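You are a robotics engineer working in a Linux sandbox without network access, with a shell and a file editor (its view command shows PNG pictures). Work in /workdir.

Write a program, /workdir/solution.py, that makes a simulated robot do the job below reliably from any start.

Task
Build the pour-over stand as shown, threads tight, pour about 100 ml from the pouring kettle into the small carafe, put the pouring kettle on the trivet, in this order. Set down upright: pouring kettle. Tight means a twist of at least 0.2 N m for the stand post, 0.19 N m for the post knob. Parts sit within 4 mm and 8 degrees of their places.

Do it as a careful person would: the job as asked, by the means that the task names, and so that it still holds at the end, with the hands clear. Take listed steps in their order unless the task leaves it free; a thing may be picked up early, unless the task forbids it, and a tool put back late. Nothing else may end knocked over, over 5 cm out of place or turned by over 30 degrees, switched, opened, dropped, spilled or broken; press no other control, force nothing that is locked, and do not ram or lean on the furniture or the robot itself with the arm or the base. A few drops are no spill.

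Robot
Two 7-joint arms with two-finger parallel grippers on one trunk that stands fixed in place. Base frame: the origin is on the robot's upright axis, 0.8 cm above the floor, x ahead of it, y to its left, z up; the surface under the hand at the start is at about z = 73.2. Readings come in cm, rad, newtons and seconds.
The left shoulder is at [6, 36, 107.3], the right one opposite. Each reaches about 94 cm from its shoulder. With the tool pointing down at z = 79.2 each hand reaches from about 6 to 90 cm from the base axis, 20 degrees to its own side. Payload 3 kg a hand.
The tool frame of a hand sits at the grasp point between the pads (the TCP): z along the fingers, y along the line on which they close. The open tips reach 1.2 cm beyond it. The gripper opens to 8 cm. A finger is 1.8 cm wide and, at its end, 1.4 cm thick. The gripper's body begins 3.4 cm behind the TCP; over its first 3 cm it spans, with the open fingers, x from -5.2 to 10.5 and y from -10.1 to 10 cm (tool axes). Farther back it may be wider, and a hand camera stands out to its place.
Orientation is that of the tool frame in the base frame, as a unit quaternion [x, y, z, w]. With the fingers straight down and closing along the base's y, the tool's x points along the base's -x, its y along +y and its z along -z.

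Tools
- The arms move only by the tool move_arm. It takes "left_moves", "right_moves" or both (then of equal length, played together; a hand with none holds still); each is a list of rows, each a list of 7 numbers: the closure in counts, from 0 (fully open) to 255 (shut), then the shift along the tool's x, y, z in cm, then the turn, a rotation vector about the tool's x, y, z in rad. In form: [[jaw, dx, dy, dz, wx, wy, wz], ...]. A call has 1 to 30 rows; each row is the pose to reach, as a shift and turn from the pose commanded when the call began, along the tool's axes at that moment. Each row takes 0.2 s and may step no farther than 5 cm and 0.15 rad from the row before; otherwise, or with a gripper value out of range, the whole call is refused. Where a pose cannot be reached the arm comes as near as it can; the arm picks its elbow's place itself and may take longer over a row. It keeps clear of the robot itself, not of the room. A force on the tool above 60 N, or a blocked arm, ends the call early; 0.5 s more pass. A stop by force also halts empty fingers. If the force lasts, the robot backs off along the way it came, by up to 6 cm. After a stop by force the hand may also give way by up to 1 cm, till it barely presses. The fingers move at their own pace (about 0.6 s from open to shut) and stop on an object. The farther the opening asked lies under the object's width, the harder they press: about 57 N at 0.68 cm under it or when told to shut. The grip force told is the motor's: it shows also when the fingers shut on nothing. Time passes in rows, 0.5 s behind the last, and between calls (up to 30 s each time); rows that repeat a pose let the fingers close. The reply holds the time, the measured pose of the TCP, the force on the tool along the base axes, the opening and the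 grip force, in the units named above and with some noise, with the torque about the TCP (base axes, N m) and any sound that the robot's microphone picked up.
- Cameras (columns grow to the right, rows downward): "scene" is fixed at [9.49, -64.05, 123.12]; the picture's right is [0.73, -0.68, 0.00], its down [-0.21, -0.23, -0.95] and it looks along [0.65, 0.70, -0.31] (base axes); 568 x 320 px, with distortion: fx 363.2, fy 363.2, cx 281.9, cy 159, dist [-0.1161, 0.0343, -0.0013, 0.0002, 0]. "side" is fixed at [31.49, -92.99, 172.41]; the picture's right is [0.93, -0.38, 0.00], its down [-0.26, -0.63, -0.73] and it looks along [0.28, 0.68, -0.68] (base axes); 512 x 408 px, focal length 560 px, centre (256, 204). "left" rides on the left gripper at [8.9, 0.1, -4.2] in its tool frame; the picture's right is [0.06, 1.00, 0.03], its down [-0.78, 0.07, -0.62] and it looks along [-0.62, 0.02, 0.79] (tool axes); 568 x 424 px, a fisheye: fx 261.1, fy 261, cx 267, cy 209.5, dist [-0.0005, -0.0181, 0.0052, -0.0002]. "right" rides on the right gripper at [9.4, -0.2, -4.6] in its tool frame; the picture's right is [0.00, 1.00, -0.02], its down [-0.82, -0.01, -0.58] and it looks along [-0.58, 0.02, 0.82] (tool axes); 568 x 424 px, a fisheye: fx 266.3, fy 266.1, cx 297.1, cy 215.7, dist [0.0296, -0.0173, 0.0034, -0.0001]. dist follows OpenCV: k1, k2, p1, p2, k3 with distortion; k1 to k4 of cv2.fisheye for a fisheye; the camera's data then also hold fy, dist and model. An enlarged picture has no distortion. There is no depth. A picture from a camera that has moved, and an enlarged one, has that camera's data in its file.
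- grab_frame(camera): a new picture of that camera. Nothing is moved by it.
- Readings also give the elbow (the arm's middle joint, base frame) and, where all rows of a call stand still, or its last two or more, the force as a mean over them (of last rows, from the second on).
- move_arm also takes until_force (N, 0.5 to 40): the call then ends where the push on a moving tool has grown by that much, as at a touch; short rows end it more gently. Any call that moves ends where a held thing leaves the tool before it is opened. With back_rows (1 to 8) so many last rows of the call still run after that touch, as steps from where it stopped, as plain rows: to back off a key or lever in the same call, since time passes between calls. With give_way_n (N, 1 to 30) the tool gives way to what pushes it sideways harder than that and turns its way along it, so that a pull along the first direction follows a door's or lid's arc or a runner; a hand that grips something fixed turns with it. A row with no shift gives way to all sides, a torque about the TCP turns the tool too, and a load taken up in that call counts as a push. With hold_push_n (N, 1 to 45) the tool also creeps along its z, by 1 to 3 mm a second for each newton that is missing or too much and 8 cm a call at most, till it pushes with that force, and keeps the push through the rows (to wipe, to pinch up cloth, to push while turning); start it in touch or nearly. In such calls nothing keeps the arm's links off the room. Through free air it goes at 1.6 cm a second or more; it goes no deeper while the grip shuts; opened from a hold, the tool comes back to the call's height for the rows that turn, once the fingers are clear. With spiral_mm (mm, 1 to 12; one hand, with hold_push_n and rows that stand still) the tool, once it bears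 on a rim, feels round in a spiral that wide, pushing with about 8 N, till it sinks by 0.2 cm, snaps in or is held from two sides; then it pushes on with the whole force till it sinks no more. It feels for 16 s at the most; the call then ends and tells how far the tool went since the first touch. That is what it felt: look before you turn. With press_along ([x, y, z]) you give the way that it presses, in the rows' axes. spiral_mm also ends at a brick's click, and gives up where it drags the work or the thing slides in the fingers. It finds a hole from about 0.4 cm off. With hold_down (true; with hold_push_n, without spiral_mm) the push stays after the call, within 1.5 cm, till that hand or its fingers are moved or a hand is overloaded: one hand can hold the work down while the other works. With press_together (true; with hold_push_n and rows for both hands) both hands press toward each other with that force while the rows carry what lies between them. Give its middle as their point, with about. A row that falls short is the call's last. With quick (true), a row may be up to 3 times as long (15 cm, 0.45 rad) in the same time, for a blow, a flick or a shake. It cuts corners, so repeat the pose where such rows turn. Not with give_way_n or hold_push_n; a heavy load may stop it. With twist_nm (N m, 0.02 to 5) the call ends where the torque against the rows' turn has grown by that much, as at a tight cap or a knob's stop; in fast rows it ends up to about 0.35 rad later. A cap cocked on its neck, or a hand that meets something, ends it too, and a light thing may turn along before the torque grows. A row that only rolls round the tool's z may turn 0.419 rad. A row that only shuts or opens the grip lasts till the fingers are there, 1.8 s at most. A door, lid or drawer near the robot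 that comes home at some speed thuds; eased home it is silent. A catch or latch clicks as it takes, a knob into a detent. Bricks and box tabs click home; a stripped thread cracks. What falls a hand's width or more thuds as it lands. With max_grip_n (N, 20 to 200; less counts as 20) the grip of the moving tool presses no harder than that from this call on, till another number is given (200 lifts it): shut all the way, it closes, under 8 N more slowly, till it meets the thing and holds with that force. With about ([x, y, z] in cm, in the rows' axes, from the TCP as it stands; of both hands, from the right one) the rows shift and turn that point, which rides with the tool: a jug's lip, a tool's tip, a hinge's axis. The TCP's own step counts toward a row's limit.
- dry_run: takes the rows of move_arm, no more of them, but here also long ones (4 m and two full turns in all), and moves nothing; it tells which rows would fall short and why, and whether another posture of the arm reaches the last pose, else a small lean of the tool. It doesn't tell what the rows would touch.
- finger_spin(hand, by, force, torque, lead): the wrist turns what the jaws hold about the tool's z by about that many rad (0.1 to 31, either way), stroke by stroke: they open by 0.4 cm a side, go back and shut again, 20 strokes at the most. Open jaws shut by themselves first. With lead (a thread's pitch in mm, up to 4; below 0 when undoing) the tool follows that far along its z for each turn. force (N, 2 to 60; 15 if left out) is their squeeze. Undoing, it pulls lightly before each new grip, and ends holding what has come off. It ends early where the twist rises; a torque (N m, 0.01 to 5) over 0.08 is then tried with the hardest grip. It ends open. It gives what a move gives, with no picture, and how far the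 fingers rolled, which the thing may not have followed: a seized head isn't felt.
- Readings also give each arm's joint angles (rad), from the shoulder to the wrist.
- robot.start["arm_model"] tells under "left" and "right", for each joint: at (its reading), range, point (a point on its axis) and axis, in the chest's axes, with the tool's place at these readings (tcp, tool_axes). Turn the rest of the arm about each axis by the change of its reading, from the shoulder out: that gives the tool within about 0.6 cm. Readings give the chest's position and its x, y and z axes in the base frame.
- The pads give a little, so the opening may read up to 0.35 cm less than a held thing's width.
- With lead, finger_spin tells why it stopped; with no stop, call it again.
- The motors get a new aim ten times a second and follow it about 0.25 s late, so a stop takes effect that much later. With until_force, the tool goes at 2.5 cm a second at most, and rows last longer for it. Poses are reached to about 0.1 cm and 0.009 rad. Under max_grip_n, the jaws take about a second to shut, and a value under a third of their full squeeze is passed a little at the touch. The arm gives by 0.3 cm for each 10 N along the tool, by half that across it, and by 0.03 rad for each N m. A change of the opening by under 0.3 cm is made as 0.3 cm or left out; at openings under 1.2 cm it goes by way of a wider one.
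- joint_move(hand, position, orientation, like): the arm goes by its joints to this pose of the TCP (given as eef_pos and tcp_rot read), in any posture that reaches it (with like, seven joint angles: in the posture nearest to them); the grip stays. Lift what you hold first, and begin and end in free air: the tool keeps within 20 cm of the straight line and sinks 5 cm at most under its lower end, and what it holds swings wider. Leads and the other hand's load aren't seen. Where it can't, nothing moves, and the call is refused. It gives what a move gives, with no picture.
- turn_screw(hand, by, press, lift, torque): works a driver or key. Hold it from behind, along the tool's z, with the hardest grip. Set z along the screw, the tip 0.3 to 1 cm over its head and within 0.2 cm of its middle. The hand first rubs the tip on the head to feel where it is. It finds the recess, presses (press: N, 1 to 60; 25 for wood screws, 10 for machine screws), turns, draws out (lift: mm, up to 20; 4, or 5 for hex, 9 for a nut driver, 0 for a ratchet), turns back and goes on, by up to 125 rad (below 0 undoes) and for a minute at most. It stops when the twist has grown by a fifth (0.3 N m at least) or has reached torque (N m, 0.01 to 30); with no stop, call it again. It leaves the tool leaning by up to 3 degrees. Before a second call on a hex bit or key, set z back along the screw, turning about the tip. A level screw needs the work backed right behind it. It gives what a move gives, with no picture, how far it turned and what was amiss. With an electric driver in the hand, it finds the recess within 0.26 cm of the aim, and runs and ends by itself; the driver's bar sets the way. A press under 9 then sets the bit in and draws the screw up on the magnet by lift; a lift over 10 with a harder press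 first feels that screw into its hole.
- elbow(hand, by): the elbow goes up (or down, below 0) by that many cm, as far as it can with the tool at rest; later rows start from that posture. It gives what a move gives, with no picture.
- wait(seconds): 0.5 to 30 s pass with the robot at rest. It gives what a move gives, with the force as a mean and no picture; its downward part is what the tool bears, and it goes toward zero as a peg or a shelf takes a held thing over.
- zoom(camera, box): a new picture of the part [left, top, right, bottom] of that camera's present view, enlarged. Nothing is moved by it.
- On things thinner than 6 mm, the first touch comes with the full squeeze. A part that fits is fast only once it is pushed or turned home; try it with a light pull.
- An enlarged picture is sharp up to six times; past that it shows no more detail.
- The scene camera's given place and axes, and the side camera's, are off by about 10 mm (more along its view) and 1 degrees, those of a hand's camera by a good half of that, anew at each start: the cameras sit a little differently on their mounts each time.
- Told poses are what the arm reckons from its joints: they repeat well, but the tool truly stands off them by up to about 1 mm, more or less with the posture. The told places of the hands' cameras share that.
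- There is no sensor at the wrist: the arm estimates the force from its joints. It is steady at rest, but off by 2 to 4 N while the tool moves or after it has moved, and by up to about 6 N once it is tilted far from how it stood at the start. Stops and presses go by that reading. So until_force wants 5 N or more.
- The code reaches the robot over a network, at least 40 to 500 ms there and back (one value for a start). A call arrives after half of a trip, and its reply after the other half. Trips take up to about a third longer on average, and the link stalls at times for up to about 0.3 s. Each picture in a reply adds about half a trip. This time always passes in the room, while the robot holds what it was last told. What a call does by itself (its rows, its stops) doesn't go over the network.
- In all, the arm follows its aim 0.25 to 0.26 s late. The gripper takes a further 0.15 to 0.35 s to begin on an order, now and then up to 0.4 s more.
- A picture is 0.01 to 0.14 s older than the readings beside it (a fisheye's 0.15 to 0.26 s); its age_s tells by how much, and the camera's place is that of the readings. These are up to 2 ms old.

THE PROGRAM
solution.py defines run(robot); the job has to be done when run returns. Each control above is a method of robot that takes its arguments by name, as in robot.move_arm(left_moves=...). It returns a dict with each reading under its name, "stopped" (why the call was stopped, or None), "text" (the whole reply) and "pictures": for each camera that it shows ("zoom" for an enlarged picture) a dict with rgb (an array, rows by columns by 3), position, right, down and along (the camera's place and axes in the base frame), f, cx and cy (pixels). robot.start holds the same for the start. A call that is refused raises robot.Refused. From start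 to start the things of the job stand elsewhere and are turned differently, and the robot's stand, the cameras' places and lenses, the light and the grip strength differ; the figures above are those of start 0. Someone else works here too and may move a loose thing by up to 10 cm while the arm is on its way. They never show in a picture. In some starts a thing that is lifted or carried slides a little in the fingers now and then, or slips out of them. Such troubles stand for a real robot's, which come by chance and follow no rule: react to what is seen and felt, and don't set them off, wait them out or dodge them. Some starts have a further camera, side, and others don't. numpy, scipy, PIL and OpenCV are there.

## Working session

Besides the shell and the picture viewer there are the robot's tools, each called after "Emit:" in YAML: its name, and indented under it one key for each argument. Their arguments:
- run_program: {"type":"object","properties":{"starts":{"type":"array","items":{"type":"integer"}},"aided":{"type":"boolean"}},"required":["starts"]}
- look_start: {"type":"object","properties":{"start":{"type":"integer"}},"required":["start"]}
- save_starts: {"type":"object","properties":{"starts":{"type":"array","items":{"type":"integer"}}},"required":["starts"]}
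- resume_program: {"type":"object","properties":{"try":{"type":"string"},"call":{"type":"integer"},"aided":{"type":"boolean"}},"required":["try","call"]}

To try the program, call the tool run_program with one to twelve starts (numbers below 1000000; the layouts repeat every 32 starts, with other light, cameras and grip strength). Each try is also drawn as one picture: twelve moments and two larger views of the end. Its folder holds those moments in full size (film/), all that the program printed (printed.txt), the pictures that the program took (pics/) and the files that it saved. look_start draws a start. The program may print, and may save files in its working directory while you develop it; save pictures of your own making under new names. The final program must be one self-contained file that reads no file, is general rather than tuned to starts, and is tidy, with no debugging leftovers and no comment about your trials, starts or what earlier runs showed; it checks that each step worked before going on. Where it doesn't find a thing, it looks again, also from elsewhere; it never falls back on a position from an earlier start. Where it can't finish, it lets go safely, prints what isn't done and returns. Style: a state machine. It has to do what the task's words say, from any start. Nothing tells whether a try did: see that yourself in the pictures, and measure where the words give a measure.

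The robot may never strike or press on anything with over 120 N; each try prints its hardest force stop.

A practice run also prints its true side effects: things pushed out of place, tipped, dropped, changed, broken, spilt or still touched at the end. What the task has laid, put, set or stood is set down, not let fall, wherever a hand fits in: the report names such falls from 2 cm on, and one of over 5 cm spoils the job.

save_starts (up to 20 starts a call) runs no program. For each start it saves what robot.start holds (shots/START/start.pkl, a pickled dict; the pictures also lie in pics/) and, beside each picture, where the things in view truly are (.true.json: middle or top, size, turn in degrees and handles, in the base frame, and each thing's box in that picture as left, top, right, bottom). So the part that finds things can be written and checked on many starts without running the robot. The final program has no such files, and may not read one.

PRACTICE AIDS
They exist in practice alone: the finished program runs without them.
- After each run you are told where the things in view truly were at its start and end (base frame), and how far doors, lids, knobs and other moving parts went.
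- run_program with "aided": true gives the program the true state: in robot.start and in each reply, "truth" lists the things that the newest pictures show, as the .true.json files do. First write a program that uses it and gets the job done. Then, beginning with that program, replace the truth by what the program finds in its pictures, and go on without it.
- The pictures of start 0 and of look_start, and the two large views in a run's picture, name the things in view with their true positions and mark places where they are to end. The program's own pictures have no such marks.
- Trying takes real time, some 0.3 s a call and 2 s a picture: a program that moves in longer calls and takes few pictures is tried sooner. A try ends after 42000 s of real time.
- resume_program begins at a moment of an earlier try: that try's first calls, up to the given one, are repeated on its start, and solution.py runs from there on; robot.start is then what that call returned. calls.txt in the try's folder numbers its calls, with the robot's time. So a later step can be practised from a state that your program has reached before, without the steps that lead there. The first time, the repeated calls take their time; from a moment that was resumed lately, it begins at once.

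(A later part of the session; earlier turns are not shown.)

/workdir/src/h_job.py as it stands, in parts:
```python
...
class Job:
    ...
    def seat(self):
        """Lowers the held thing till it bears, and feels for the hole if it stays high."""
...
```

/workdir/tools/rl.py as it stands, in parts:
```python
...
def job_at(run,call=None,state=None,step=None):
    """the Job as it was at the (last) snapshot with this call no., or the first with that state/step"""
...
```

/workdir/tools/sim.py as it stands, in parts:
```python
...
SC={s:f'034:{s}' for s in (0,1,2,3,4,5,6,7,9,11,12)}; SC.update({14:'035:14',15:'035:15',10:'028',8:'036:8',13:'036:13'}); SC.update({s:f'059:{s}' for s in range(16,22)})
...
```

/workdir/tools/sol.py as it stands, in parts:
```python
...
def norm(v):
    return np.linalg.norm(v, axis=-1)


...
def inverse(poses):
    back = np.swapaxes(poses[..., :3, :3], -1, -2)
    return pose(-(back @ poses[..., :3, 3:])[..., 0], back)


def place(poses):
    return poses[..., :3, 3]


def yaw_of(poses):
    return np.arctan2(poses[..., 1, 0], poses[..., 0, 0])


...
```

```bash
cd /workdir && cat tools/rl.py tools/top.py && cat src/c_things.py
```

```text
"""helpers on recorded runs"""
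import sys,glob; sys.path.insert(0,'/workdir/tools')
from sol import *
from mont import mont
def rundir(a): return os.path.basename(sorted(glob.glob('/workdir/runs/'+(a.replace(':','_start') if ':' in a else a+'*')))[0])
class Fake:
    Refused=KeyError
    def __init__(s,st): s.start=st
SH={}
def job_at(run,call=None,state=None,step=None):
    """the Job as it was at the (last) snapshot with this call no., or the first with that state/step"""
    snap=None
    for r in records(rundir(run)):
        if r[0]=='start': st=r[1]
        if r[0]=='snap' and (call is None or r[3]==call) and state in (None,r[2]['state']) and step in (None,*r[2]['job']['todo'][:1]):
            snap=r
            if state or step: break
    job=D.job=Job(Fake(st)); job.scene.shapes=SH.setdefault('s',job.scene.shapes); restore(job,snap[2]); return job
def pics(run,idx=None):
    for r in records(rundir(run)):
        if r[0]=='pic' and (idx is None or r[3] in idx):
            shot=dict(r[1],rgb=cv2.imdecode(r[1]['rgb'],1)); m=r[2]
            c=Camera.__new__(Camera); c.shot,c.told,c.mount=shot,m['told'],m['mount']
            p=Picture(shot,c,m['gap']); p.meta,p.idx=m,r[3]; yield p
def draw(p,pts,im,col=(255,0,255)):
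    for u in p.project(pts):
        if np.all(abs(u)<2000): cv2.circle(im,tuple(int(round(v*8)) for v in u),4,col,-1,cv2.LINE_AA,3)
def overlay(p,items=None,plain=False):
    im=p.shot['rgb'][...,::-1].copy(); m=p.meta; S=SH.setdefault('s',None) or SH.update(s=build_shapes()) or SH['s']
    if items is None: items=list(m['poses'].items())+([(m['held'],m['tool']@m['hold'])] if m['held'] else [])
    for n,at in items*(not plain):
        X=apply(at,S[n].contour(apply(inverse(at),p.eye))[0]); draw(p,X[p.shows(X)],im)
    cv2.putText(im,'p%d %s'%(p.idx,m['state']),(5,22),0,.7,(0,255,255),2); return im
if __name__=='__main__':
    # rl.py RUN i,j,k cols scale [plain]
    idx=[int(v) for v in sys.argv[2].split(',')]
    mont([overlay(p,plain='plain' in sys.argv) for p in pics(sys.argv[1],idx)],'/workdir/tmp/a.png',int(sys.argv[3]),float(sys.argv[4]))
from sim import *
def top(job,title='',S=4.2):
    sc=job.scene; R=inverse(sc.poses['room']); im=np.full((int(62*S),int(92*S),3),255,np.uint8)
    px=lambda P:np.c_[(10-P[:,1])*S,(55-P[:,0])*S].astype(np.int32)
    cv2.polylines(im,[px(np.array([(0,-90),(0,0),(68,0)]))],False,(0,0,0)); cv2.polylines(im,[px(np.array([(8,20),(8,4.9),(68,4.9)]))],False,(0,0,255))
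    for n,at in sc.poses.items():
        if n=='room': continue
        P=apply(R@at,sc.shapes[n].hull)
        col={'carafe':(200,200,0),'cork pad':(0,140,255),'post':(20,40,120),'knob':(0,0,0),'dripper':(0,160,0),'brass arm':(0,200,220)}.get(n,(130,130,130))
        for u in px(P): cv2.circle(im,tuple(int(v) for v in u),2,col,-1)
    for h in job.hands:
        c=px(apply(R,h.chain.points[:1]))[0]; cv2.circle(im,(int(c[0]),int(c[1])),int(78*S),(255,0,0) if h.side=='left' else (255,0,255),1)
    cv2.putText(im,title,(300,250),0,.7,(0,0,0),2); return im
if __name__=='__main__':
    mont([top(job_at(SC[s],state='PLAN'),str(s)) for s in range(16)],'/workdir/tmp/a.png',4,1.0)
from b_shapes import *


# ---------------------------------------------------------------- the things of the job, each with its foot at z = 0

PLAIN, BLACK, WHITE, WOOD, WARM, GREEN, GLASS = range(7)

BASE_TOP, RECESS_FLOOR, STUD_TOP, STUD_X, RECESS_X = 1.8, 1.4, 3.0, -6.04, 3.25
SPAN = RECESS_X - STUD_X
THREAD_LEAD, DRIPPER_TOP = 0.15, 7.1
PAD_FLOOR, POST_SHOULDER, POST_TOP, ARM_TOP, HUB_TOP, FLANGE, TRIVET_TOP = 1.0, 14.8, 17.9, 1.0, 2.0, 2.0, 0.8
CARAFE_INSIDE = [(1.7, 9.0), (2.4, 7.0), (3.0, 4.6), (2.95, 1.4), (2.15, 0.35), (0, 0.35)]
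KETTLE_INSIDE = [(3.1, 10.0), (4.0, 0.9), (3.9, 0.3), (0, 0.3)]
HANDLE = frame([-8.8, 0, 2.25], [1.15, 0, 6.15], [1, 0, 0])
SPOUT = [(4.0, 1.6, 0.55), (4.9, 1.65, 0.55), (5.6, 2.1, 0.55), (6.2, 3.1, 0.53), (6.75, 4.8, 0.5), (7.15, 6.5, 0.48),
         (7.6, 7.9, 0.46), (8.3, 8.95, 0.44), (9.1, 9.42, 0.43), (9.8, 9.45, 0.42), (10.7, 9.15, 0.4)]
FINGER_EDGES = np.array([[(0.873, 0.943, -0.35), (0.873, 0.943, 0.85)], [(0.883, 1.432, -0.35), (0.883, 1.432, 0.8)],
                         [(0.712, 0.3, 1.215), (0.712, 1.2, 1.215)], [(-0.813, 0.2, -0.455), (-0.813, 0.75, -0.455)],
                         [(0.975, 1.644, -0.7), (0.975, 2.487, -2.0)], [(1.038, 2.526, -2.3), (1.038, 2.526, -3.1)],
                         [(-0.942, 0.889, -0.6), (-0.942, 1.369, -1.5)], [(1.405, -1.0, -3.321), (1.405, 0.8, -3.321)]])


def finger_wire(gap):
    """The edges of the fingers and the palm that the hand's camera sees, in the tool's frame."""
    one = FINGER_EDGES + [0, gap / 2, 0]
    return Wire(np.concatenate([one, one * [1, -1, 1]]), 0.15)


def build_shapes():
    corners = [(x, y, 1.8) for x in (-7.45, 7.45) for y in (-4.2, 4.2)]
    base = plate(corners, [(None, 0), (0, 0), (0, BASE_TOP - 0.06)])
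    recess = plate([(RECESS_X, 0, 3.08)], [(0, BASE_TOP), (0, RECESS_FLOOR), (None, RECESS_FLOOR)])
    ring = plate([(SPAN, 0, 2.3)], [(0, 0), (0, ARM_TOP)])
    blade = plate([(0, 0, 1.3), (SPAN, 0, 2.95)], [(0, 0), (0, ARM_TOP - 0.04)])
    return {
        "room": Wire([[(0, -70, 0), (0, 0, 0)], [(0, 0, 0), (45, 0, 0)], [(8, 4.1, 16.9), (45, 4.1, 16.9)],
                      [(8, 4.1, 16.9), (8, 30, 16.9)]], 1.0),
        "leaflet": Wire([[(0, -21, 0.2), (0, 21, 0.2)], [(0, 21, 0.2), (14, 21, 26.4)], [(0, -21, 0.2), (14, -21, 26.4)],
                         [(14, -21, 26.4), (14, 21, 26.4)]], 1.0),
        "base": Shape((np.concatenate([base, recess]), BLACK),
                      (lathe([(0.47, BASE_TOP), (0.45, STUD_TOP), (0, STUD_TOP)], shift(STUD_X), 16), PLAIN)),
        "trivet": Shape((lathe([(0, 0), (5, 0), (5, 0.7), (0, TRIVET_TOP)], sides=64), BLACK)),
        "cork pad": Shape((lathe([(0, 0), (3, 0), (3, 1), (2.95, 1.4), (2.8, 1.4), (2.6, PAD_FLOOR), (0, PAD_FLOOR)]), WARM),
                          fine=0.1),
        "carafe": Shape((lathe([(0, 0), (2.5, 0), (3.28, 1.3), (3.33, 2.5), (3.34, 4.6), (3.0, 5.8), (2.47, 7.4), (2.02, 9),
                                (2.03, 10.3), (2.22, 11), (2.45, 11.85), (2.61, 11.89), (2.68, 12.08), (2.61, 12.22),
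                                (2.47, 12.28), (2.33, 12.22), (2.3, 12.04), (1.73, 10.3)] + CARAFE_INSIDE), GLASS)),
        "post": Shape((lathe([(0, 0), (1.9, 0), (1.9, 0.3), (1.2, 1.3)], sides=32), WARM),
                      (lathe([(1.1, 1.3), (1.1, POST_SHOULDER), (0.5, POST_SHOULDER)], sides=32), WOOD),
                      (lathe([(0.5, POST_SHOULDER), (0.48, POST_TOP), (0, POST_TOP)], sides=24), PLAIN), fine=0.15),
        "brass arm": Shape((np.concatenate([ring[:1], blade, ring[::-1]]), WARM),
                           (lathe([(1.3, ARM_TOP), (1.3, HUB_TOP), (0.62, HUB_TOP), (0.56, 0)], sides=32), WARM), fine=0.15),
        "knob": Shape((lathe([(0, 0), (1.39, 0), (1.39, 1.35), (1.18, 1.72), (0.6, 1.86), (0, 1.9)], sides=32), BLACK), fine=0.1),
        "dripper": Shape((lathe([(0, 0), (2.2, 0), (2.2, FLANGE), (2.9, FLANGE), (2.9, 2.5), (2.35, 2.5), (2.45, 2.85),
                                 (4.68, 6.92), (4.5, 7.05)], sides=64), GREEN),
                         (lathe([(4.5, 7.05), (2.1, 2.9), (0.7, 0.6)], sides=64), WHITE)),
        "kettle": Shape((lathe([(0, 0), (4.1, 0), (4.22, 0.9), (3.3, 9.8)], sides=64), WHITE),
                        (lathe([(3.3, 9.8), (3.35, 10.1)] + KETTLE_INSIDE, sides=64), PLAIN),
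                        (lathe([(0, 0), (1.02, 0), (1.02, 6.25), (0, 6.25)], HANDLE, 24), WOOD),
                        (tube([(-7.6, 8.4, 0.38), (-7.2, 8.85, 0.38), (-6.7, 9.05, 0.38), (-3.6, 8.7, 0.38)]), BLACK),
                        (tube(SPOUT), WHITE)),
    }


def pinches(point, tilts, depth=0.0, rise=0.0):
    """Tool poses that close along y on a point, leaning from straight down by these degrees, either way round."""
    tilts = np.radians(tilts)
    poses = shift(z=rise * abs(np.sin(tilts))) @ pose(point) @ turn(y=np.pi - tilts) @ shift(z=-depth)
    return np.concatenate([poses, poses @ turn(z=np.pi)])


@dataclass
class Part:
    """Where a thing goes and how it is held: pinches for each width, of which the very first is the best."""
    parent: str
    seat: np.ndarray
    entry: float
    play: float
    holds: dict
    thread: float = 0.0
    grip: float = 200.0
    round: bool = True

    def __post_init__(self):
        self.grasps = np.concatenate([grasps for group in self.holds.values() for grasps in group])
        self.widths = np.repeat(list(self.holds), [sum(map(len, group)) for group in self.holds.values()])
        self.openings = np.minimum(self.widths + self.play, 8)
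        self.for_seat = np.arange(len(self.grasps)) < (1 if self.thread else np.sum(self.widths == self.widths[0]))


PARTS = {
    "cork pad": Part("base", shift(RECESS_X, 0, RECESS_FLOOR), entry=0.4, play=1.7, grip=40, holds={
        5.85: [pinches(UP, [0, 15, 30, 45], 0.85, 0.5)]}),
    "carafe": Part("cork pad", shift(z=PAD_FLOOR), entry=0.5, play=2.0, grip=40, holds={
        5.28: [pinches(12.15 * UP, [0, 15]), pinches(11.95 * UP, [30, 50, 70], 0.2)]}),
    "post": Part("base", shift(STUD_X, 0, BASE_TOP), entry=0.6, play=1.5, thread=0.6, holds={
        2.1: [pinches(14.9 * UP, [0])[:1]]
        + [pinches(z * UP, [45, 60, 75, 90, 110, 130], 0.2 + z / 30) for z in (3, 6.5, 10, 13.5)]}),
    "brass arm": Part("post", shift(z=POST_SHOULDER), entry=3.1, play=1.65, round=False, holds={
        2.55: [turn(z=a) @ pinches(2.32 * UP, [0, -13, 13, -26, 26], 0.1, 0.6) for a in (1.57, 1.17, 1.97, 0)]}),
    "knob": Part("post", shift(z=POST_SHOULDER + HUB_TOP), entry=0.3, play=1.75, thread=0.8, holds={
        2.65: [pinches(0.75 * UP, [0, 15, 30, 45], 0.75, 0.7)]}),
    "dripper": Part("brass arm", shift(SPAN, 0, -1.3), entry=2.3, play=2.0, grip=40, holds={
        0.5: [shift(0, 3.95, 5.85) @ turn(x=-0.49) @ pinches(0 * UP, [0, -20, 20, -40, 40], 0, 0.3)]}),
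    "kettle": Part("trivet", shift(z=TRIVET_TOP), entry=1.0, play=1.9, round=False, holds={
        2.0: [HANDLE @ turn(z=side * a) @ pinches(4.9 * UP, tilts, 0.3)
              for a, tilts in ((1.2, [50, 70]), (1.02, [37, 60]), (0.8, [20]), (0.3, [10, 50])) for side in (1, -1)],
        6.85: [turn(z=a) @ pinches(9.0 * UP, [0, -20, 20]) for a in (0, -0.8, 0.8)]}),
}
STUD = Part("base", np.eye(4), entry=0, play=2.0, holds={0.9: [shift(STUD_X) @ all_round(24) @ pinches(3.45 * UP, [0])[0]]})
```

```bash
cd /workdir && cat src/e_kinematics.py
```

```text
from d_vision import *


# ---------------------------------------------------------------- the robot

STRETCHED, STROKE = 0.6, 4.0


def filled(low, high, radius, margin=0.0):
    """Balls (x, y, z, radius) that fill a box."""
    ticks = [np.linspace(a + radius, b - radius, int((b - a - 2 * radius) / (1.3 * radius) + 1.9)) for a, b in zip(low, high)]
    return np.stack(np.meshgrid(*ticks, radius + margin), -1).reshape(-1, 4)


FINGER = np.concatenate([filled((-0.9, 0, -0.9), (0.9, 1.43, 1.2), 0.5), filled((-1.05, 1.0, -3.4), (1.05, 2.55, -1.0), 0.75)])
PALM = np.concatenate([filled((-3.1, -10.2, -10.8), (3.1, 10.2, -3.4), 1.9, 0.5),
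                       filled((-5.2, -1.6, -8.1), (-2.0, 1.6, -4.4), 1.6, 0.6),
                       filled((3.0, -1.6, -8.6), (11.8, 1.6, -3.5), 1.6, 0.6)])
HAND_BULK = np.array([(0, 0, -26, 5.5), (0, 0, -20, 5.5), (0, 0, -14, 5.5), (0, 0, -7, 5), (0, -6, -7, 4.7), (0, 6, -7, 4.7),
                      (9, 0, -6, 2.9), (0, 0, -1, 2.5)])
FOREARM = np.array([(38, 0, 9), (30, 0, 6.5), (23, 0, 6.5), (16, 5, 6), (8, 8, 5.3), (0, 8, 5.5), (8, 0, 5), (0, 0, 6)])


def hand_balls(gap):
    """Balls that fill the fingers and then the palm, in the tool's frame."""
    finger = FINGER + [0, gap / 2, 0, 0]
    return np.concatenate([finger, finger * [1, -1, 1, 1], PALM])


class Chain:
    """One arm's joints, from the robot's arm model. Works on many postures at once."""

    def __init__(self, start, side):
        model = start["arm_model"][side]
        chest = pose(start["chest position"], np.transpose(start["chest axes"]))
        self.home = np.array(model["at"])
        self.low, self.high = np.transpose(model["range"])
        self.points = apply(chest, model["point"])
        self.axes = unit(model["axis"]) @ chest[:3, :3].T
        self.tool = chest @ frame(model["tcp"], model["tool_axes"][2], model["tool_axes"][0])
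        self.forearm = FOREARM[:, :2] * [1, -1] * np.sign((self.points[3] - self.points[4]) @ self.axes[4])
        self.cross = np.array([np.cross(np.eye(3), axis) for axis in self.axes])

    def forward(self, q):
        """The tool's pose, and a point on each joint's axis with that axis."""
        rotation, offset = np.tile(np.eye(3), (len(q), 1, 1)), np.zeros((len(q), 3))
        points, axes = np.empty((2, len(q), 7, 3))
        for j, cross in enumerate(self.cross):
            angle = (q[:, j] - self.home[j])[:, None, None]
            points[:, j], axes[:, j] = rotation @ self.points[j] + offset, rotation @ self.axes[j]
            rotation = rotation @ (np.eye(3) + np.sin(angle) * cross + (1 - np.cos(angle)) * (cross @ cross))
            offset = points[:, j] - rotation @ self.points[j]
        return pose(offset, rotation) @ self.tool, points, axes

    def bulk(self, q):
        """Middles and radii of coarse balls round the forearm and then the hand."""
        tools, points, axes = self.forward(q)
        forearm = points[:, 4:5] + self.forearm @ axes[:, 4:6]
        return np.concatenate([forearm, apply(tools, HAND_BULK[:, :3])], 1), np.r_[FOREARM[:, 2], HAND_BULK[:, 3]]

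    def step(self, q, goals, damping=1e-4, drift=None):
        """The least joint motion toward the goals (as the robot's own solver takes it), and the error before it."""
        tools, points, axes = self.forward(q)
        error = np.concatenate([(place(goals) - place(tools)) / 100, rotvec(goals @ inverse(tools))], -1)[..., None]
        across = np.concatenate([np.cross(axes, place(tools)[:, None] - points) / 100, axes], -1)
        jacobian = np.swapaxes(across, 1, 2)
        drift = np.zeros(q.shape + (1,)) if drift is None else drift[..., None]
        change = (across @ np.linalg.solve(jacobian @ across + damping * np.eye(6), error - jacobian @ drift) + drift)[..., 0]
        return change * np.minimum(1, 0.5 / (norm(change)[:, None] + 1e-9)), norm(error[:, :3, 0]) * 100 + norm(error[:, 3:, 0]) * 10

    def slack(self, q):
        """How far each posture is from a joint's end or from a stretched arm."""
        return np.minimum(np.minimum(q - self.low, self.high - q).min(-1), q[..., 3] - STRETCHED)

    def track(self, q, goals, rounds=4):
        """The postures after short straight moves to the goals, and their slack (below 0 if they don't arrive)."""
        for _ in range(rounds):
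            change, miss = self.step(q, goals)
            q = q + change
        return q, np.where(miss < 0.3, self.slack(q), -1)

    def solve(self, goals, rounds=24):
        """Several postures for each goal that keep off the joints' ends, and their slack."""
        seeds = np.array([(0, 0.2, 0, 1.8, 0, 1.2, 0.7), (0, 0.2, 0, 1.8, 0, 1.2, -2.2), (0.3, 0.4, 0, 1.9, -1.7, 1.0, 0.7),
                          (0.3, 0.4, 0, 1.9, -1.7, 1.0, -2.2), (-0.3, 0.4, 0, 1.9, 1.7, 1.0, 0.7), (-0.3, 0.4, 0, 1.9, 1.7, 1.0, -2.2)])
        q, goals = np.tile(seeds, (len(goals), 1)), np.repeat(goals, len(seeds), 0)
        away = place(goals) - self.points[0]
        q[:, 0] += self.axes[0, 2] * np.arctan2(away[:, 1], away[:, 0])
        low = np.where(np.arange(7) == 3, STRETCHED, self.low)
        for _ in range(rounds):
            drift = np.maximum(self.low + 0.7 - q, 0) - np.maximum(q - self.high + 0.7, 0)
            drift[:, 2] -= 0.2 * q[:, 2]
            q = np.clip(q + self.step(q, goals, 2e-3, 0.5 * drift)[0], low, self.high)
        q, slack = self.track(q, goals, 3)
        return q.reshape(-1, len(seeds), 7), slack.reshape(-1, len(seeds))


class Trouble(Exception):
    """A step did not work out; lost names the things that have to be looked for anew."""

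    def __init__(self, message, *lost):
        super().__init__(message)
        self.lost = lost


class Hand:
    """One arm of the robot with its gripper and camera, and what it holds."""

    def __init__(self, robot, side):
        self.robot, self.side, self.chain = robot, side, Chain(robot.start, side)
        self.outward = np.sign(self.chain.points[0, 1])
        self.held = self.hold = self.way_out = None
        self.note(robot.start)
        self.camera = Camera(robot.start["pictures"][side], self.tool)
        self.jaw = 0

    def note(self, reply):
        """Takes in the readings of a reply, and gives the reason why its call was stopped."""
        self.reply = reply
        self.tool = pose(self.reading("eef_pos"), Rotation.from_quat(self.reading("tcp_rot")).as_matrix())
        self.q, self.gap = np.array(self.reading("joint angles")), self.reading("finger_gap")
        return reply.get("stopped")

    def reading(self, name):
        return self.reply[f"{self.side}_{name}"]

    def play(self, steps, **options):
        rows = [[self.jaw, *row] for row in np.c_[place(steps), rotvec(steps)].tolist()]
        return self.note(self.robot.move_arm(**{f"{self.side}_moves": rows}, **options))

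    def stay(self, rows, **options):
        return self.play(shift(np.zeros(rows)), **options)

    def grip(self, opening, force=200):
        self.jaw = round(255 * (1 - opening / 8))
        self.stay(1, max_grip_n=force)

    def follow(self, waypoints, pace, **options):
        """Goes smoothly through the poses, at that share of the top speed. Gives the reason for a stop."""
        way = np.array([self.tool, *waypoints])
        far, angle = apart(way[:-1], way[1:])
        marks = np.r_[0, np.cumsum(np.maximum(far / 5, angle / 0.15) / pace + 1e-6)]
        calls = int(marks[-1] / 17) + 1
        rows = int(marks[-1] / calls * np.pi / 2) + 1
        eased = (1 - np.cos(np.pi * np.minimum(np.arange(1, rows + 3) / rows, 1))) / 2
        start = way[0]
        for call in range(calls):
            index = np.interp((call + eased) / calls * marks[-1], marks, np.arange(len(way)))
            i = np.minimum(index.astype(int), len(way) - 2)
            poses = blend(way[i], way[i + 1], (index - i)[:, None])
            if stopped := self.play(inverse(start) @ poses, **options):
                return stopped
            start = poses[-1]
        return None

    def glide(self, waypoints, pace, **options):
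        """Follows the poses through free air, and makes sure of arriving."""
        stopped = self.follow(waypoints, pace, **options)
        far, angle = apart(self.tool, waypoints[-1])
        if stopped or far > 1.2 or angle > 0.06:
            raise Trouble(f"the {self.side} hand did not arrive: {stopped or 'out of reach'}")

    def swing(self, start, goal):
        """Goes by the joints from one posture to another; a long or refused move is halved, a short refused one goes by rows."""
        tool, length = self.chain.forward(goal[None])[0][0], abs(goal - start)[:6].max()
        if length < 1.2:
            orientation = Rotation.from_matrix(tool[:3, :3]).as_quat()
            with suppress(self.robot.Refused):
                if stopped := self.note(self.robot.joint_move(hand=self.side, position=place(tool).tolist(),
                                                              orientation=orientation.tolist(), like=goal.tolist())):
                    raise Trouble(f"the {self.side} hand did not arrive: {stopped}")
                return
        if length < 0.2:
            self.glide(self.chain.forward(np.linspace(start, goal, 5)[1:])[0], 0.3, until_force=12)
        else:
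            self.swing(start, (start + goal) / 2)
            self.swing((start + goal) / 2, goal)

    def roll(self, angle, step, lift=0.0, **options):
        """Draws back by the lift and turns about the tool's z, by at most that step in each row."""
        return self.play(shift(z=-lift) @ turn(z=np.r_[0, np.linspace(0, angle, int(abs(angle) / step) + 2)]), **options)

    def wound(self):
        """How far the wrist has come in a stroke that lies in the middle of its range."""
        chain = self.chain
        return np.sign(chain.axes[6] @ chain.tool[:3, 2]) * (self.q[6] - (chain.low[6] + chain.high[6]) / 2) + STROKE / 2

    def press_down(self, force, rows, **options):
        return self.stay(rows, hold_push_n=force, press_along=(-self.tool[2, :3]).tolist(), **options)

    def look(self, points=None):
        """A picture enlarged round the points, or the camera's whole view."""
        box = None if points is None else self.camera.box(self.tool, points)
        if box is None:
            return Picture(self.robot.grab_frame(camera=self.side)["pictures"][self.side], self.camera, self.gap)
        return Picture(self.robot.zoom(camera=self.side, box=box)["pictures"]["zoom"], self.camera, self.gap)
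```

```bash
cd /workdir/tools && cat > bstop.py <<'EOF'
from sim import *
for s in sorted(SC):
    job=job_at(SC[s],state='PLAN'); sc=job.scene
    stud=place(sc.seat('post')); ring=place(sc.seat('cork pad'))
    d=[[round(float(norm((h.chain.points[0]-p)[:2])),1) for h in job.hands] for p in (stud,ring)]
    print(s,'stud',stud.round(1),'yaw',round(float(np.degrees(yaw_of(sc.poses['base'])))),'room',round(float(np.degrees(yaw_of(sc.poses['room'])))),'base in room',place(inverse(sc.poses['room'])@sc.poses['base']).round(1)[:2],d,flush=True)
EOF
timeout 500 python bstop.py
```

```text
0 stud [70.2  1.5 75. ] yaw -42 room 1 base in room [ 20.8 -33.5] [[72.9, 74.3], [81.9, 77.6]]
1 stud [77.2 15.5 74.9] yaw -50 room 8 base in room [ 20.3 -33. ] [[74.1, 87.8], [81.9, 89.0]]
2 stud [72.2  1.1 76.1] yaw -94 room -4 base in room [ 20.  -35.3] [[74.8, 75.9], [79.1, 71.3]]
3 stud [72.7 20.4 76.6] yaw -79 room 8 base in room [ 20.6 -34. ] [[68.5, 87.4], [72.8, 83.3]]
4 stud [77.   3.8 76.4] yaw -96 room -9 base in room [ 20.8 -34.5] [[78.0, 81.4], [81.5, 76.4]]
5 stud [70.4 10.7 75.8] yaw -78 room 1 base in room [ 19.9 -34.6] [[69.1, 79.5], [74.7, 76.2]]
6 stud [76.1  5.4 75.2] yaw -89 room -2 base in room [ 20.8 -33.9] [[76.5, 81.4], [80.8, 77.2]]
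7 stud [68.7 10.8 76.3] yaw -61 room 10 base in room [ 19.9 -33.5] [[67.6, 78.2], [75.0, 77.6]]
8 stud [ 76.7 -20.3  75.1] yaw -126 room -15 base in room [ 21.1 -34. ] [[90.4, 72.4], [91.2, 65.7]]
9 stud [ 75.5 -15.6  76.6] yaw -117 room -11 base in room [ 21.  -34.1] [[86.6, 72.5], [88.6, 66.5]]
10 stud [71.  23.1 75.9] yaw -70 room 14 base in room [ 20.6 -34.6] [[66.3, 87.9], [71.5, 84.8]]
11 stud [69.7 23.5 75.8] yaw -78 room 9 base in room [ 20.2 -34.8] [[64.9, 87.1], [69.1, 82.7]]
12 stud [71.4 -0.1 75.8] yaw -89 room -3 base in room [ 20.7 -33.9] [[74.7, 74.6], [79.7, 70.7]]
13 stud [76.3  9.  76.3] yaw -90 room 4 base in room [ 19.3 -33. ] [[75.3, 83.5], [79.1, 78.8]]
14 stud [76.2  3.3 75.2] yaw -104 room -3 base in room [ 19.7 -33.7] [[77.4, 80.4], [79.8, 74.4]]
15 stud [76.8  9.1 75.1] yaw -96 room -2 base in room [ 20.4 -33.8] [[75.7, 84.0], [78.6, 78.5]]
16 stud [77.2 -2.2 75.8] yaw -81 room -2 base in room [ 20.6 -34.2] [[80.8, 78.8], [86.7, 76.6]]
17 stud [71.  28.7 75. ] yaw -76 room 15 base in room [ 20.  -34.8] [[65.4, 91.7], [69.1, 87.2]]
18 stud [71.5 16.3 76.3] yaw -74 room 8 base in room [ 20.6 -33. ] [[68.4, 83.8], [73.9, 80.8]]
19 stud [80.8 31.2 75.8] yaw -94 room 14 base in room [ 20.5 -34.3] [[75.0, 100.6], [75.5, 94.1]]
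20 stud [ 72.  -15.4  75. ] yaw -58 room -14 base in room [ 20.9 -33.5] [[83.6, 69.2], [92.4, 72.1]]
21 stud [76.1 -4.5 75.5] yaw -90 room -5 base in room [ 20.4 -33.9] [[80.9, 76.8], [85.9, 73.5]]
```

```bash
cd /workdir && cat src/f_scene.py && cat src/z_dev.py
```

```text
from e_kinematics import *


# ---------------------------------------------------------------- where things are

LYING_POST = shift(-9, 0, 1.9) @ turn(y=np.radians(93))
FURNITURE = {"counter": ((8, 4.1, -80), (70, 200, 16.9)), "its handles": ((5.5, 8.5, -80), (8, 200, 13)),
             "things on it": ((36, 4.9, 0), (70, 200, 60)), "wall cabinet": ((31, 3, 60), (70, 200, 200))}
LOOSE = ["kettle", "trivet", "dripper", "brass arm", "post", "cork pad", "carafe", "knob"]


def wedge_distance(points, right_end, left_end):
    """Distance from a leaflet that leans back from its front edge at x = 0."""
    x, y, z = np.moveaxis(points, -1, 0)
    return np.max([0.47 * z - 0.88 * x, z - 26.5, right_end - y, y - left_end], 0)


class Scene:
    """The poses of the room and of the things that rest in it."""

    def __init__(self):
        self.shapes, self.poses, self.built = build_shapes(), {}, ["base"]
        self.clutter = np.zeros((0, 3))

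    @property
    def table(self):
        return self.poses["room"][2, 3]

    def solids(self, *but):
        return [(self.shapes[name], at) for name, at in self.poses.items()
                if name not in but and isinstance(self.shapes[name], Shape)]

    def move(self, name, at):
        """Sets a thing's pose; all that is built goes along with a part of the stand."""
        for other in self.built if name in self.built else ():
            if other != name:
                self.poses[other] = at @ inverse(self.poses[name]) @ self.poses[other]
        self.poses[name] = at

    def seat(self, name):
        return self.poses[PARTS[name].parent] @ PARTS[name].seat

    def add_to_stand(self, name):
        if name != "kettle":
            self.poses[name], self.built = self.seat(name), list(dict.fromkeys([*self.built, name]))

    def clearance(self, middles, radii, but=(), depth=40):
        """For each set of balls (sets, balls, 3), the least distance from the furniture and the things, up to 5 cm.
        Beside the leaflet, the table counts as free to this depth."""
        room = apply(inverse(self.poses["room"]), middles)
        beside_leaflet = apply(inverse(self.poses["room"]) @ self.poses["leaflet"], [0, -21, 0])[1]
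        least = np.min([*(box_distance(room, *box) for box in FURNITURE.values()), 68 - room[..., 0],
                        wedge_distance(room - [depth, 0, 0], -200, beside_leaflet),
                        wedge_distance(apply(inverse(self.poses["leaflet"]), middles), -21, 21)], 0)
        least = np.minimum((least - radii).min(1) - 0.5, 5)
        low, high = middles.min(1), middles.max(1)
        for shape, at in self.solids(*but):
            near = box_distance(apply(at, shape.middle), low, high) < shape.radius + np.max(radii) + least
            gaps = shape.distance(apply(inverse(at), middles[near])) - radii
            least[near] = np.minimum(least[near], gaps.min(1))
        return least

    def free_places(self, name):
        """Poses on the bare table in which a thing can be put down for a while: (places, turns, 4, 4)."""
        spots = apply(self.poses["room"], np.mgrid[4:32:1.5, -70:-6:1.5, 0:1].reshape(3, -1).T)
        room = np.minimum(apply(inverse(self.poses["room"]), spots)[:, 0] + 3, 11)
        room = np.minimum(room, -2 - apply(inverse(self.poses["room"]), spots)[:, 1])
        for points in [apply(at, other.hull) for other, at in self.solids(name)] + [self.clutter]:
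            room = np.minimum(room, norm(spots[:, None, :2] - points[:, :2]).min(1, initial=11))
        merit, chosen = np.where(room > 3.5, room - 0.1 * norm(spots[:, :2] - [56, 0]), -np.inf), []
        while len(chosen) < 6 and np.isfinite(merit.max()):
            chosen.append(spots[merit.argmax()])
            merit[norm(spots - chosen[-1]) < 10] = -np.inf
        spots, is_round = pose(np.reshape(chosen, (-1, 1, 3))), PARTS[name].round
        rests = all_round(1 if is_round else 12) @ shift(-self.shapes[name].middle[0])
        if name == "post" and abs(self.poses.get(name, LYING_POST)[2, 2]) < 0.5:
            rests = np.concatenate([rests, all_round(8) @ LYING_POST])
        poses = (spots @ rests).reshape(-1, 4, 4)
        return poses[[self.stands_free(name, at) for at in poses], None] @ all_round(12 if is_round else 1)

    def stands_free(self, name, at):
        """Whether the thing would be clear of all others, with its foot on the bare table."""
        hull = apply(at, self.shapes[name].hull)
        foot = hull[hull[:, 2] < self.table + 0.8]
        return (norm(foot[:, None, :2] - self.clutter[:, :2]).min(initial=9) > 1 and self.clearance(hull[None], 0, [name])[0] > 1.5
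                and np.all(apply(inverse(self.poses["room"]), foot)[:, :2] * [1, -1] > 1))

    def foreseen(self, name):
        """The scene as it will be when it is this thing's turn."""
        later = self.without()
        for other in list(PARTS)[:list(PARTS).index(name)]:
            later.poses[other] = later.seat(other)
        later.built = ["base", *list(PARTS)[:list(PARTS).index(name)]]
        return later

    def without(self, *names):
        scene = copy(self)
        scene.poses = {name: at for name, at in self.poses.items() if name not in names}
        return scene

    def note_clutter(self, pictures):
        """Marks where the table is covered by something that is no thing of the job."""
        spots = apply(self.poses["room"], np.mgrid[1.5:38, -80:-1.5, 0:1].reshape(3, -1).T)
        votes = np.zeros(len(spots))
        for picture in pictures:
            seen = in_sight(picture, spots, self.solids()) & (self.clearance(spots[:, None], 0) > 1.5)
            if seen.any():
                votes[seen] += 0.4 - picture.tones(spots[seen])[:, WARM]
        self.clutter = spots[votes > 0.5]

    def overlaps(self, name, at, but):
        points = apply(at, self.shapes[name].hull)
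        return np.mean(self.clearance(points[:, None], 0, [*but, *self.built * (name in self.built)], 68) < 0.25) > 0.1

    def is_seated(self, name):
        """Whether a thing is in its place, or on its thread over it."""
        off, middle = inverse(self.seat(name)) @ self.poses[name], self.shapes[name].middle * UP
        aside, leeway = apply(off, middle) - middle, {"kettle": 0.8, "dripper": 0.7, "carafe": 0.55}.get(name, 0.45)
        return bool(norm(aside[:2]) < leeway and abs(aside[2]) < PARTS[name].thread + 0.5 and off[2, 2] > np.cos(0.12)
                    and (name != "brass arm" or abs(yaw_of(off)) < 0.06))

    def likeness(self, name, at, pictures, covers):
        """How well the pictures bear the pose out, with 1 for just well enough; None if it is out of sight."""
        shares = support(self.shapes[name], at, pictures, covers)
        if shares is None:
            return None
        return shares[0] / 0.45 if name == "carafe" else shares[0] * ramp(shares[1], -0.5, 0.3) / 0.66

    def refit(self, name, at, pictures, covers, reaches=(0.8, 0.4, 0.2, 0.12)):
        """A resting thing's pose, made to fit the pictures."""
        lying = abs(at[2, 2]) < 0.9
        turns = lying or name in ("base", "kettle") or (name == "brass arm" and name not in self.built)
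        axes = frame(apply(at, self.shapes[name].middle), UP, at[:3, 2 if lying else 0])
        on_thread = name in ("post", "knob") and name not in self.built and at[2, 3] > self.table + 1
        freedom = (2, 2, 0.3 * (lying or on_thread), 0, 0.05 * lying, 0.2 * turns)
        at = fit(self.shapes[name], at, pictures, freedom, covers, axes, reaches)
        if lying and name == "post":  # neither end can lie in the table
            foot, top = np.maximum(apply(at, [0 * UP, POST_SHOULDER * UP]), [-np.inf, -np.inf, self.table + 0.95])
            return frame(foot, top - foot, at[:3, 0])
        return at

    def refit_held(self, name, hold, picture, far=False):
        """The likeness of a thing between the fingers, and how it sits there after a small or a far slide or turn."""
        shape, tool = self.shapes[name], picture.tool
        if far:
            pivot, swing = np.meshgrid(np.arange(-1.2, 1.2, 0.07), [0] if PARTS[name].round else np.linspace(-0.4, 0.4, 11))
            holds = turn(y=pivot.ravel()) @ turn(*np.outer(hold[:3, 2], swing)) @ hold
            starts = likeliest(shape, tool @ holds, np.mgrid[-2:2:0.3, 0:1, -2:2:0.3].reshape(3, -1).T @ tool[:3, :3].T, [picture], 8)
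        else:
            starts = [*shift(z=[0, -0.35, -0.7, -1.1, 0.4]) @ tool @ hold, *tool @ turn(y=[-0.25, -0.1, 0.1, 0.25]) @ hold,
                      *tool @ shift(x=[-0.5, 0.5]) @ hold]
        poses = [fit(shape, start, [picture], (0.1, 0.03, 0.2, 0.01, 0.04, 0.03), (), tool, (0.3, 0.15, 0.08)) for start in starts]
        merit = [(self.likeness(name, at, [picture], ()) or 0) * (1 - 0.03 * min(np.sqrt(k), 3)) for k, at in enumerate(poses)]
        return max(merit), inverse(tool) @ poses[np.argmax(merit)]

    def moved(self, pictures, covers=()):
        """The loose things that should be in plain sight in the pictures, but are not where they were seen."""
        names = []
        for name in (name for name in LOOSE if name in self.poses and name not in self.built):
            hull, hiding = apply(self.poses[name], self.shapes[name].hull), [*self.solids(name), *covers]
            showing = [picture for picture in pictures if in_sight(picture, hull, hiding).mean() > 0.7]
            likeness = self.likeness(name, self.refit(name, self.poses[name], showing, hiding, (0.5, 0.25)), showing, hiding)
            if (likeness or 2) < 1.1: dev("around", name=name, like=likeness)  # DEV
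            if likeness is not None and likeness < 0.8:
                names.append(name)
        return names

    def on_table(self, name, sweep, covers):
        """Poses in which the swept pictures may show the thing resting on the table."""
        shape, pictures, turns = self.shapes[name], sweep.pictures, np.arange(60) * np.pi / 30
        starts = sweep.find(shape, np.eye(4), turns if name in ("base", "kettle", "brass arm") else np.zeros(1), 6)
        if name == "post":
            lying = [self.refit(name, at, pictures, covers) for at in sweep.find(shape, LYING_POST, turns, 8)]
            lying.sort(key=lambda at: self.likeness(name, at, pictures, covers) or 0)
            offsets = np.mgrid[-0.7:0.8:0.7, -0.9:1:0.3, -4:4.1:0.5].reshape(3, -1).T
            for at in lying[-2:]:
                turned = at @ pose(shape.middle) @ turn(x=np.linspace(-0.15, 0.15, 9)) @ pose(-shape.middle)
                starts += [at, *likeliest(shape, turned, offsets @ at[:3, :3].T, pictures, 3)]
        return [self.refit(name, at, pictures, covers) for at in starts]

    def near_seat(self, name, pictures, covers):
        """Poses in which the pictures may show the thing at its seat, or stuck on the way there."""
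        shape, part = self.shapes[name], PARTS[name]
        starts = [*shift(z=[0, part.thread + part.entry]) @ self.seat(name)]
        if name == "brass arm":
            swing, droop = np.mgrid[-3.1:3.1:0.06, 0.04:0.3:0.1].reshape(2, -1)
            starts += [*likeliest(shape, starts[0] @ turn(z=swing) @ turn(y=droop), np.outer(np.arange(0, 3, 0.4), UP), pictures, 5)]
        return [fit(shape, at, pictures, (0.5, 0.5, 0.5, 0.05, 0.05, 0.2 * (not part.round)), covers) for at in starts]

    def search(self, names, pictures, middle, span, least=1.15):
        """Looks for the things within the span of a point and at their seats. Gives those that it doesn't find."""
        for picture in pictures:
            picture.gauge(apply(self.poses["room"], np.mgrid[2:38, -70:-2, 0:1].reshape(3, -1).T))
        sweep, missing = Sweep(pictures, middle - span, middle + span, self.table), list(names)
        for name in names:
            covers = self.solids(*(other for other in missing if other != "base" or name == "base"))
            found = [at for at in self.on_table(name, sweep, covers) if not self.overlaps(name, at, missing)]
            if name in PARTS and PARTS[name].parent in self.built:
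                found += self.near_seat(name, pictures, covers)
            merit = [self.likeness(name, at, pictures, covers) or 0 for at in found]
            dev("search", name=name, merit=sorted(merit)[:-4:-1])  # DEV
            if max(merit, default=0) >= least:
                self.move(name, found[np.argmax(merit)])
                missing.remove(name)
                hull = apply(self.poses[name], self.shapes[name].hull)
                self.clutter = self.clutter[norm(self.clutter[:, None, :2] - hull[:, :2]).min(1) > 1.5]
        return missing

    def find_room(self, pictures, middle):
        """Finds the base near a point at about the table's height, then the table's corner and the leaflet behind the base."""
        for picture in pictures:
            picture.gauge(middle + np.mgrid[-12:16, -25:15, 0:1].reshape(3, -1).T)

        def best_fit(name, poses, least):
            poses = [fit(self.shapes[name], at, pictures, (3, 3, name == "base", 0, 0, 0.15), reaches=(1.8, 0.9, 0.5, 0.3))
                     for at in poses]
            merit = [self.likeness(name, at, pictures, ()) or 0 for at in poses]
            dev("room", name=name, merit=merit)  # DEV
            if max(merit) < least:
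                raise Trouble(f"the {name} was not found")
            return poses[np.argmax(merit)]

        def swept(name, near, span, yaws):
            return Sweep(pictures, near - span, near + span, near[2], 0.8, 1.1).find(self.shapes[name], np.eye(4), yaws, 4)

        base = best_fit("base", swept("base", middle, 48, np.arange(48) * np.pi / 24), 0.9)
        room = best_fit("room", swept("room", place(base), 70, np.arange(-0.5, 0.5, 0.035)), 0.9)
        behind, aside, yaw = np.mgrid[14:30, -20:21, -0.45:0.46:0.05].reshape(3, -1)
        tries = pose(place(base), room[:3, :3]) @ shift(behind, aside) @ turn(z=yaw)
        points, tangents, _ = (v[::3] for v in self.shapes["leaflet"].edges)
        points, tangents = apply(tries, points), apply(pose(rotation=tries[:, :3, :3]), tangents)
        score = sum((picture.edginess(points, tangents, 1.1) * picture.shows(points)).sum(1) for picture in pictures)
        self.poses = {"base": base, "room": room, "leaflet": best_fit("leaflet", tries[np.argsort(-score)[:4]], 0.7)}

    def refit_room(self, pictures):
        for name in ("room", "leaflet"):
            self.poses[name][2, 3] = self.poses["base"][2, 3]
            self.poses[name] = fit(self.shapes[name], self.poses[name], pictures, (1, 1, 0, 0, 0, 0.03), reaches=(1, 0.5))
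# dev only: recorder, log and resume
import pickle, time, sys, os, traceback
np.set_printoptions(suppress=True, precision=2, linewidth=200)
TN = {'cork pad':'cork pad','carafe':'small carafe','brass arm':'brass arm','dripper':'cone dripper','post':'stand post','knob':'post knob','kettle':'pouring kettle','trivet':'trivet','base':'stand base'}
class D: log = None; rec = None; job = None; truth = {}; calls = 0; pic = -1; t = 0
def truth_error(name, at):
    t = D.truth.get(TN.get(name))
    return None if t is None else apply(at, D.job.scene.shapes[name].middle) - t['centre']
def dev(tag, **k):
    if D.log is None: return
    pickle.dump(('dev', tag, dict(k), D.pic), D.rec)
    if 'at' in k: k['err'] = truth_error(k['name'], k.pop('at'))
    print('   ', tag, 'p%d' % D.pic, *[f'{n}={np.round(v, 2) if isinstance(v, (float, np.ndarray, list)) else v}'.replace('name=', '') for n, v in k.items() if v is not None], file=D.log, flush=True)
class Recorder:
    def __init__(s, robot): s.robot, s.start, s.Refused = robot, robot.start, robot.Refused
    def __getattr__(s, name):
        def call(**k):
            try: r = getattr(s.robot, name)(**k)
            except s.Refused as e: print('    REFUSED', name, e, file=D.log, flush=True); raise
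            D.calls += 1; t0 = D.t; D.t = r.get('time_s', D.t); q = {a: b for a, b in r.items() if a != 'pictures'}
            for c, p in (r.get('pictures') or {}).items():
                D.pic += 1; D.truth = {t['name']: t for t in r.get('truth') or [] if 'centre' in t}
                h = D.job.hands[k['camera'] == 'right']; j = D.job
                pickle.dump(('pic', dict(p, rgb=cv2.imencode('.png', p['rgb'])[1]), dict(side=h.side, gap=h.gap, told=h.camera.told, mount=h.camera.mount, state=j.state.name, step=j.todo[:1], poses=dict(j.scene.poses), built=list(j.scene.built), held=j.hand.held, hold=j.hand.hold, tool=j.hand.tool, truth=D.truth), D.pic), D.rec)
            pickle.dump(('call', name, k, q), D.rec); D.rec.flush()
            odd = {a: b for a, b in q.items() if 'out of reach' in a or 'stops so far' in a or 'sound' in a or 'heard' in a or a == 'fingers rolled'}
            if name == 'joint_move':
                e = abs(np.array(r[k['hand'] + '_joint angles']) - k['like']).max()
                if e > 0.25: odd['posture off'] = round(e, 2)
            if odd or (r.get('stopped') and 'as much as was asked' not in r['stopped'] and 'torque grew' not in r['stopped']): print('    !', name, k.get('by', ''), (r.get('stopped') or '')[:130], odd, file=D.log, flush=True)
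            return r
        return call
def snapshot(job):
    return dict(job={k: v for k, v in vars(job).items() if k not in ('robot', 'scene', 'hands', 'planner', 'finger_pictures', 'hand', 'shunned', 'empty', 'state', 'advance')}, state=job.state.name, hand=job.hands.index(job.hand),
                scene={k: v for k, v in vars(job.scene).items() if k != 'shapes'}, hands=[({k: v for k, v in vars(h).items() if k not in ('robot', 'chain', 'camera', 'reply')}, h.camera.mount, None) for h in job.hands])
def restore(job, s):
    vars(job).update(s['job']); vars(job.scene).update(s['scene']); job.state = State[s['state']]; job.hand = job.hands[s['hand']]
    for h, (v, m, c) in zip(job.hands, s['hands']): vars(h).update(v); h.camera.mount = m
def records(run):
    with open(f'/workdir/runs/{run}/rec.pkl', 'rb') as f:
        while True:
            try: yield pickle.load(f)
            except Exception: return
def run(robot):
    D.log, D.rec = open('log.txt', 'w'), open('rec.pkl', 'wb'); rb = Recorder(robot); snap = None; D.t = robot.start['time_s']
    if D.t > 0:
        for r in [r for run in OPT['resume'].split(',') for r in records(run) if r[0] in ('start', 'snap')]:
            if r[0] == 'start': rb.start = r[1]
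            if r[0] == 'snap' and r[1] <= D.t + 0.05 and (snap is None or r[1] > snap[1]): snap = r
    pickle.dump(('start', rb.start), D.rec)
    job = D.job = Job(rb)
    if snap: restore(job, snap[2]); D.calls = snap[3]; [h.note(robot.start) for h in job.hands]
    advance = job.advance
    def traced():
        pickle.dump(('snap', D.t, snapshot(job), D.calls), D.rec)
        D.bad = getattr(D, 'bad', 0) + (job.state is State.RECOVER)
        if D.bad > int(OPT.get('bad', 5)) or D.t > 1900 or OPT.get('until', '').replace('-', ' ') in (job.state.name, *job.todo[:1]): job.todo = []; return State.END
        print(job.state.name, job.todo[:1], job.hand.side, 'via' * (job.stops is not None), 'call', D.calls, 't', D.t, 'cpu %.0f' % time.process_time(), 'cost %.1f' % getattr(job.planner, 'last_cost', 0), file=D.log, flush=True)
        n = job.troubles; s = advance()
        return s
    job.advance = traced
    class Tee:
        def write(s, t): out.write(t); D.log.write(t)
        def flush(s): out.flush(); D.log.flush()
    out, sys.stdout = sys.stdout, Tee()
    if 'exp' in OPT: exec(open('/workdir/tmp/' + OPT['exp']).read(), globals()); job.run = lambda: exp(job)
    try: job.run(); print('poured %.0f' % job.poured, 'cpu %.0f' % time.process_time())
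    except Exception: print(traceback.format_exc()[-900:])
    finally: sys.stdout = out; D.log.close(); D.rec.close()
```

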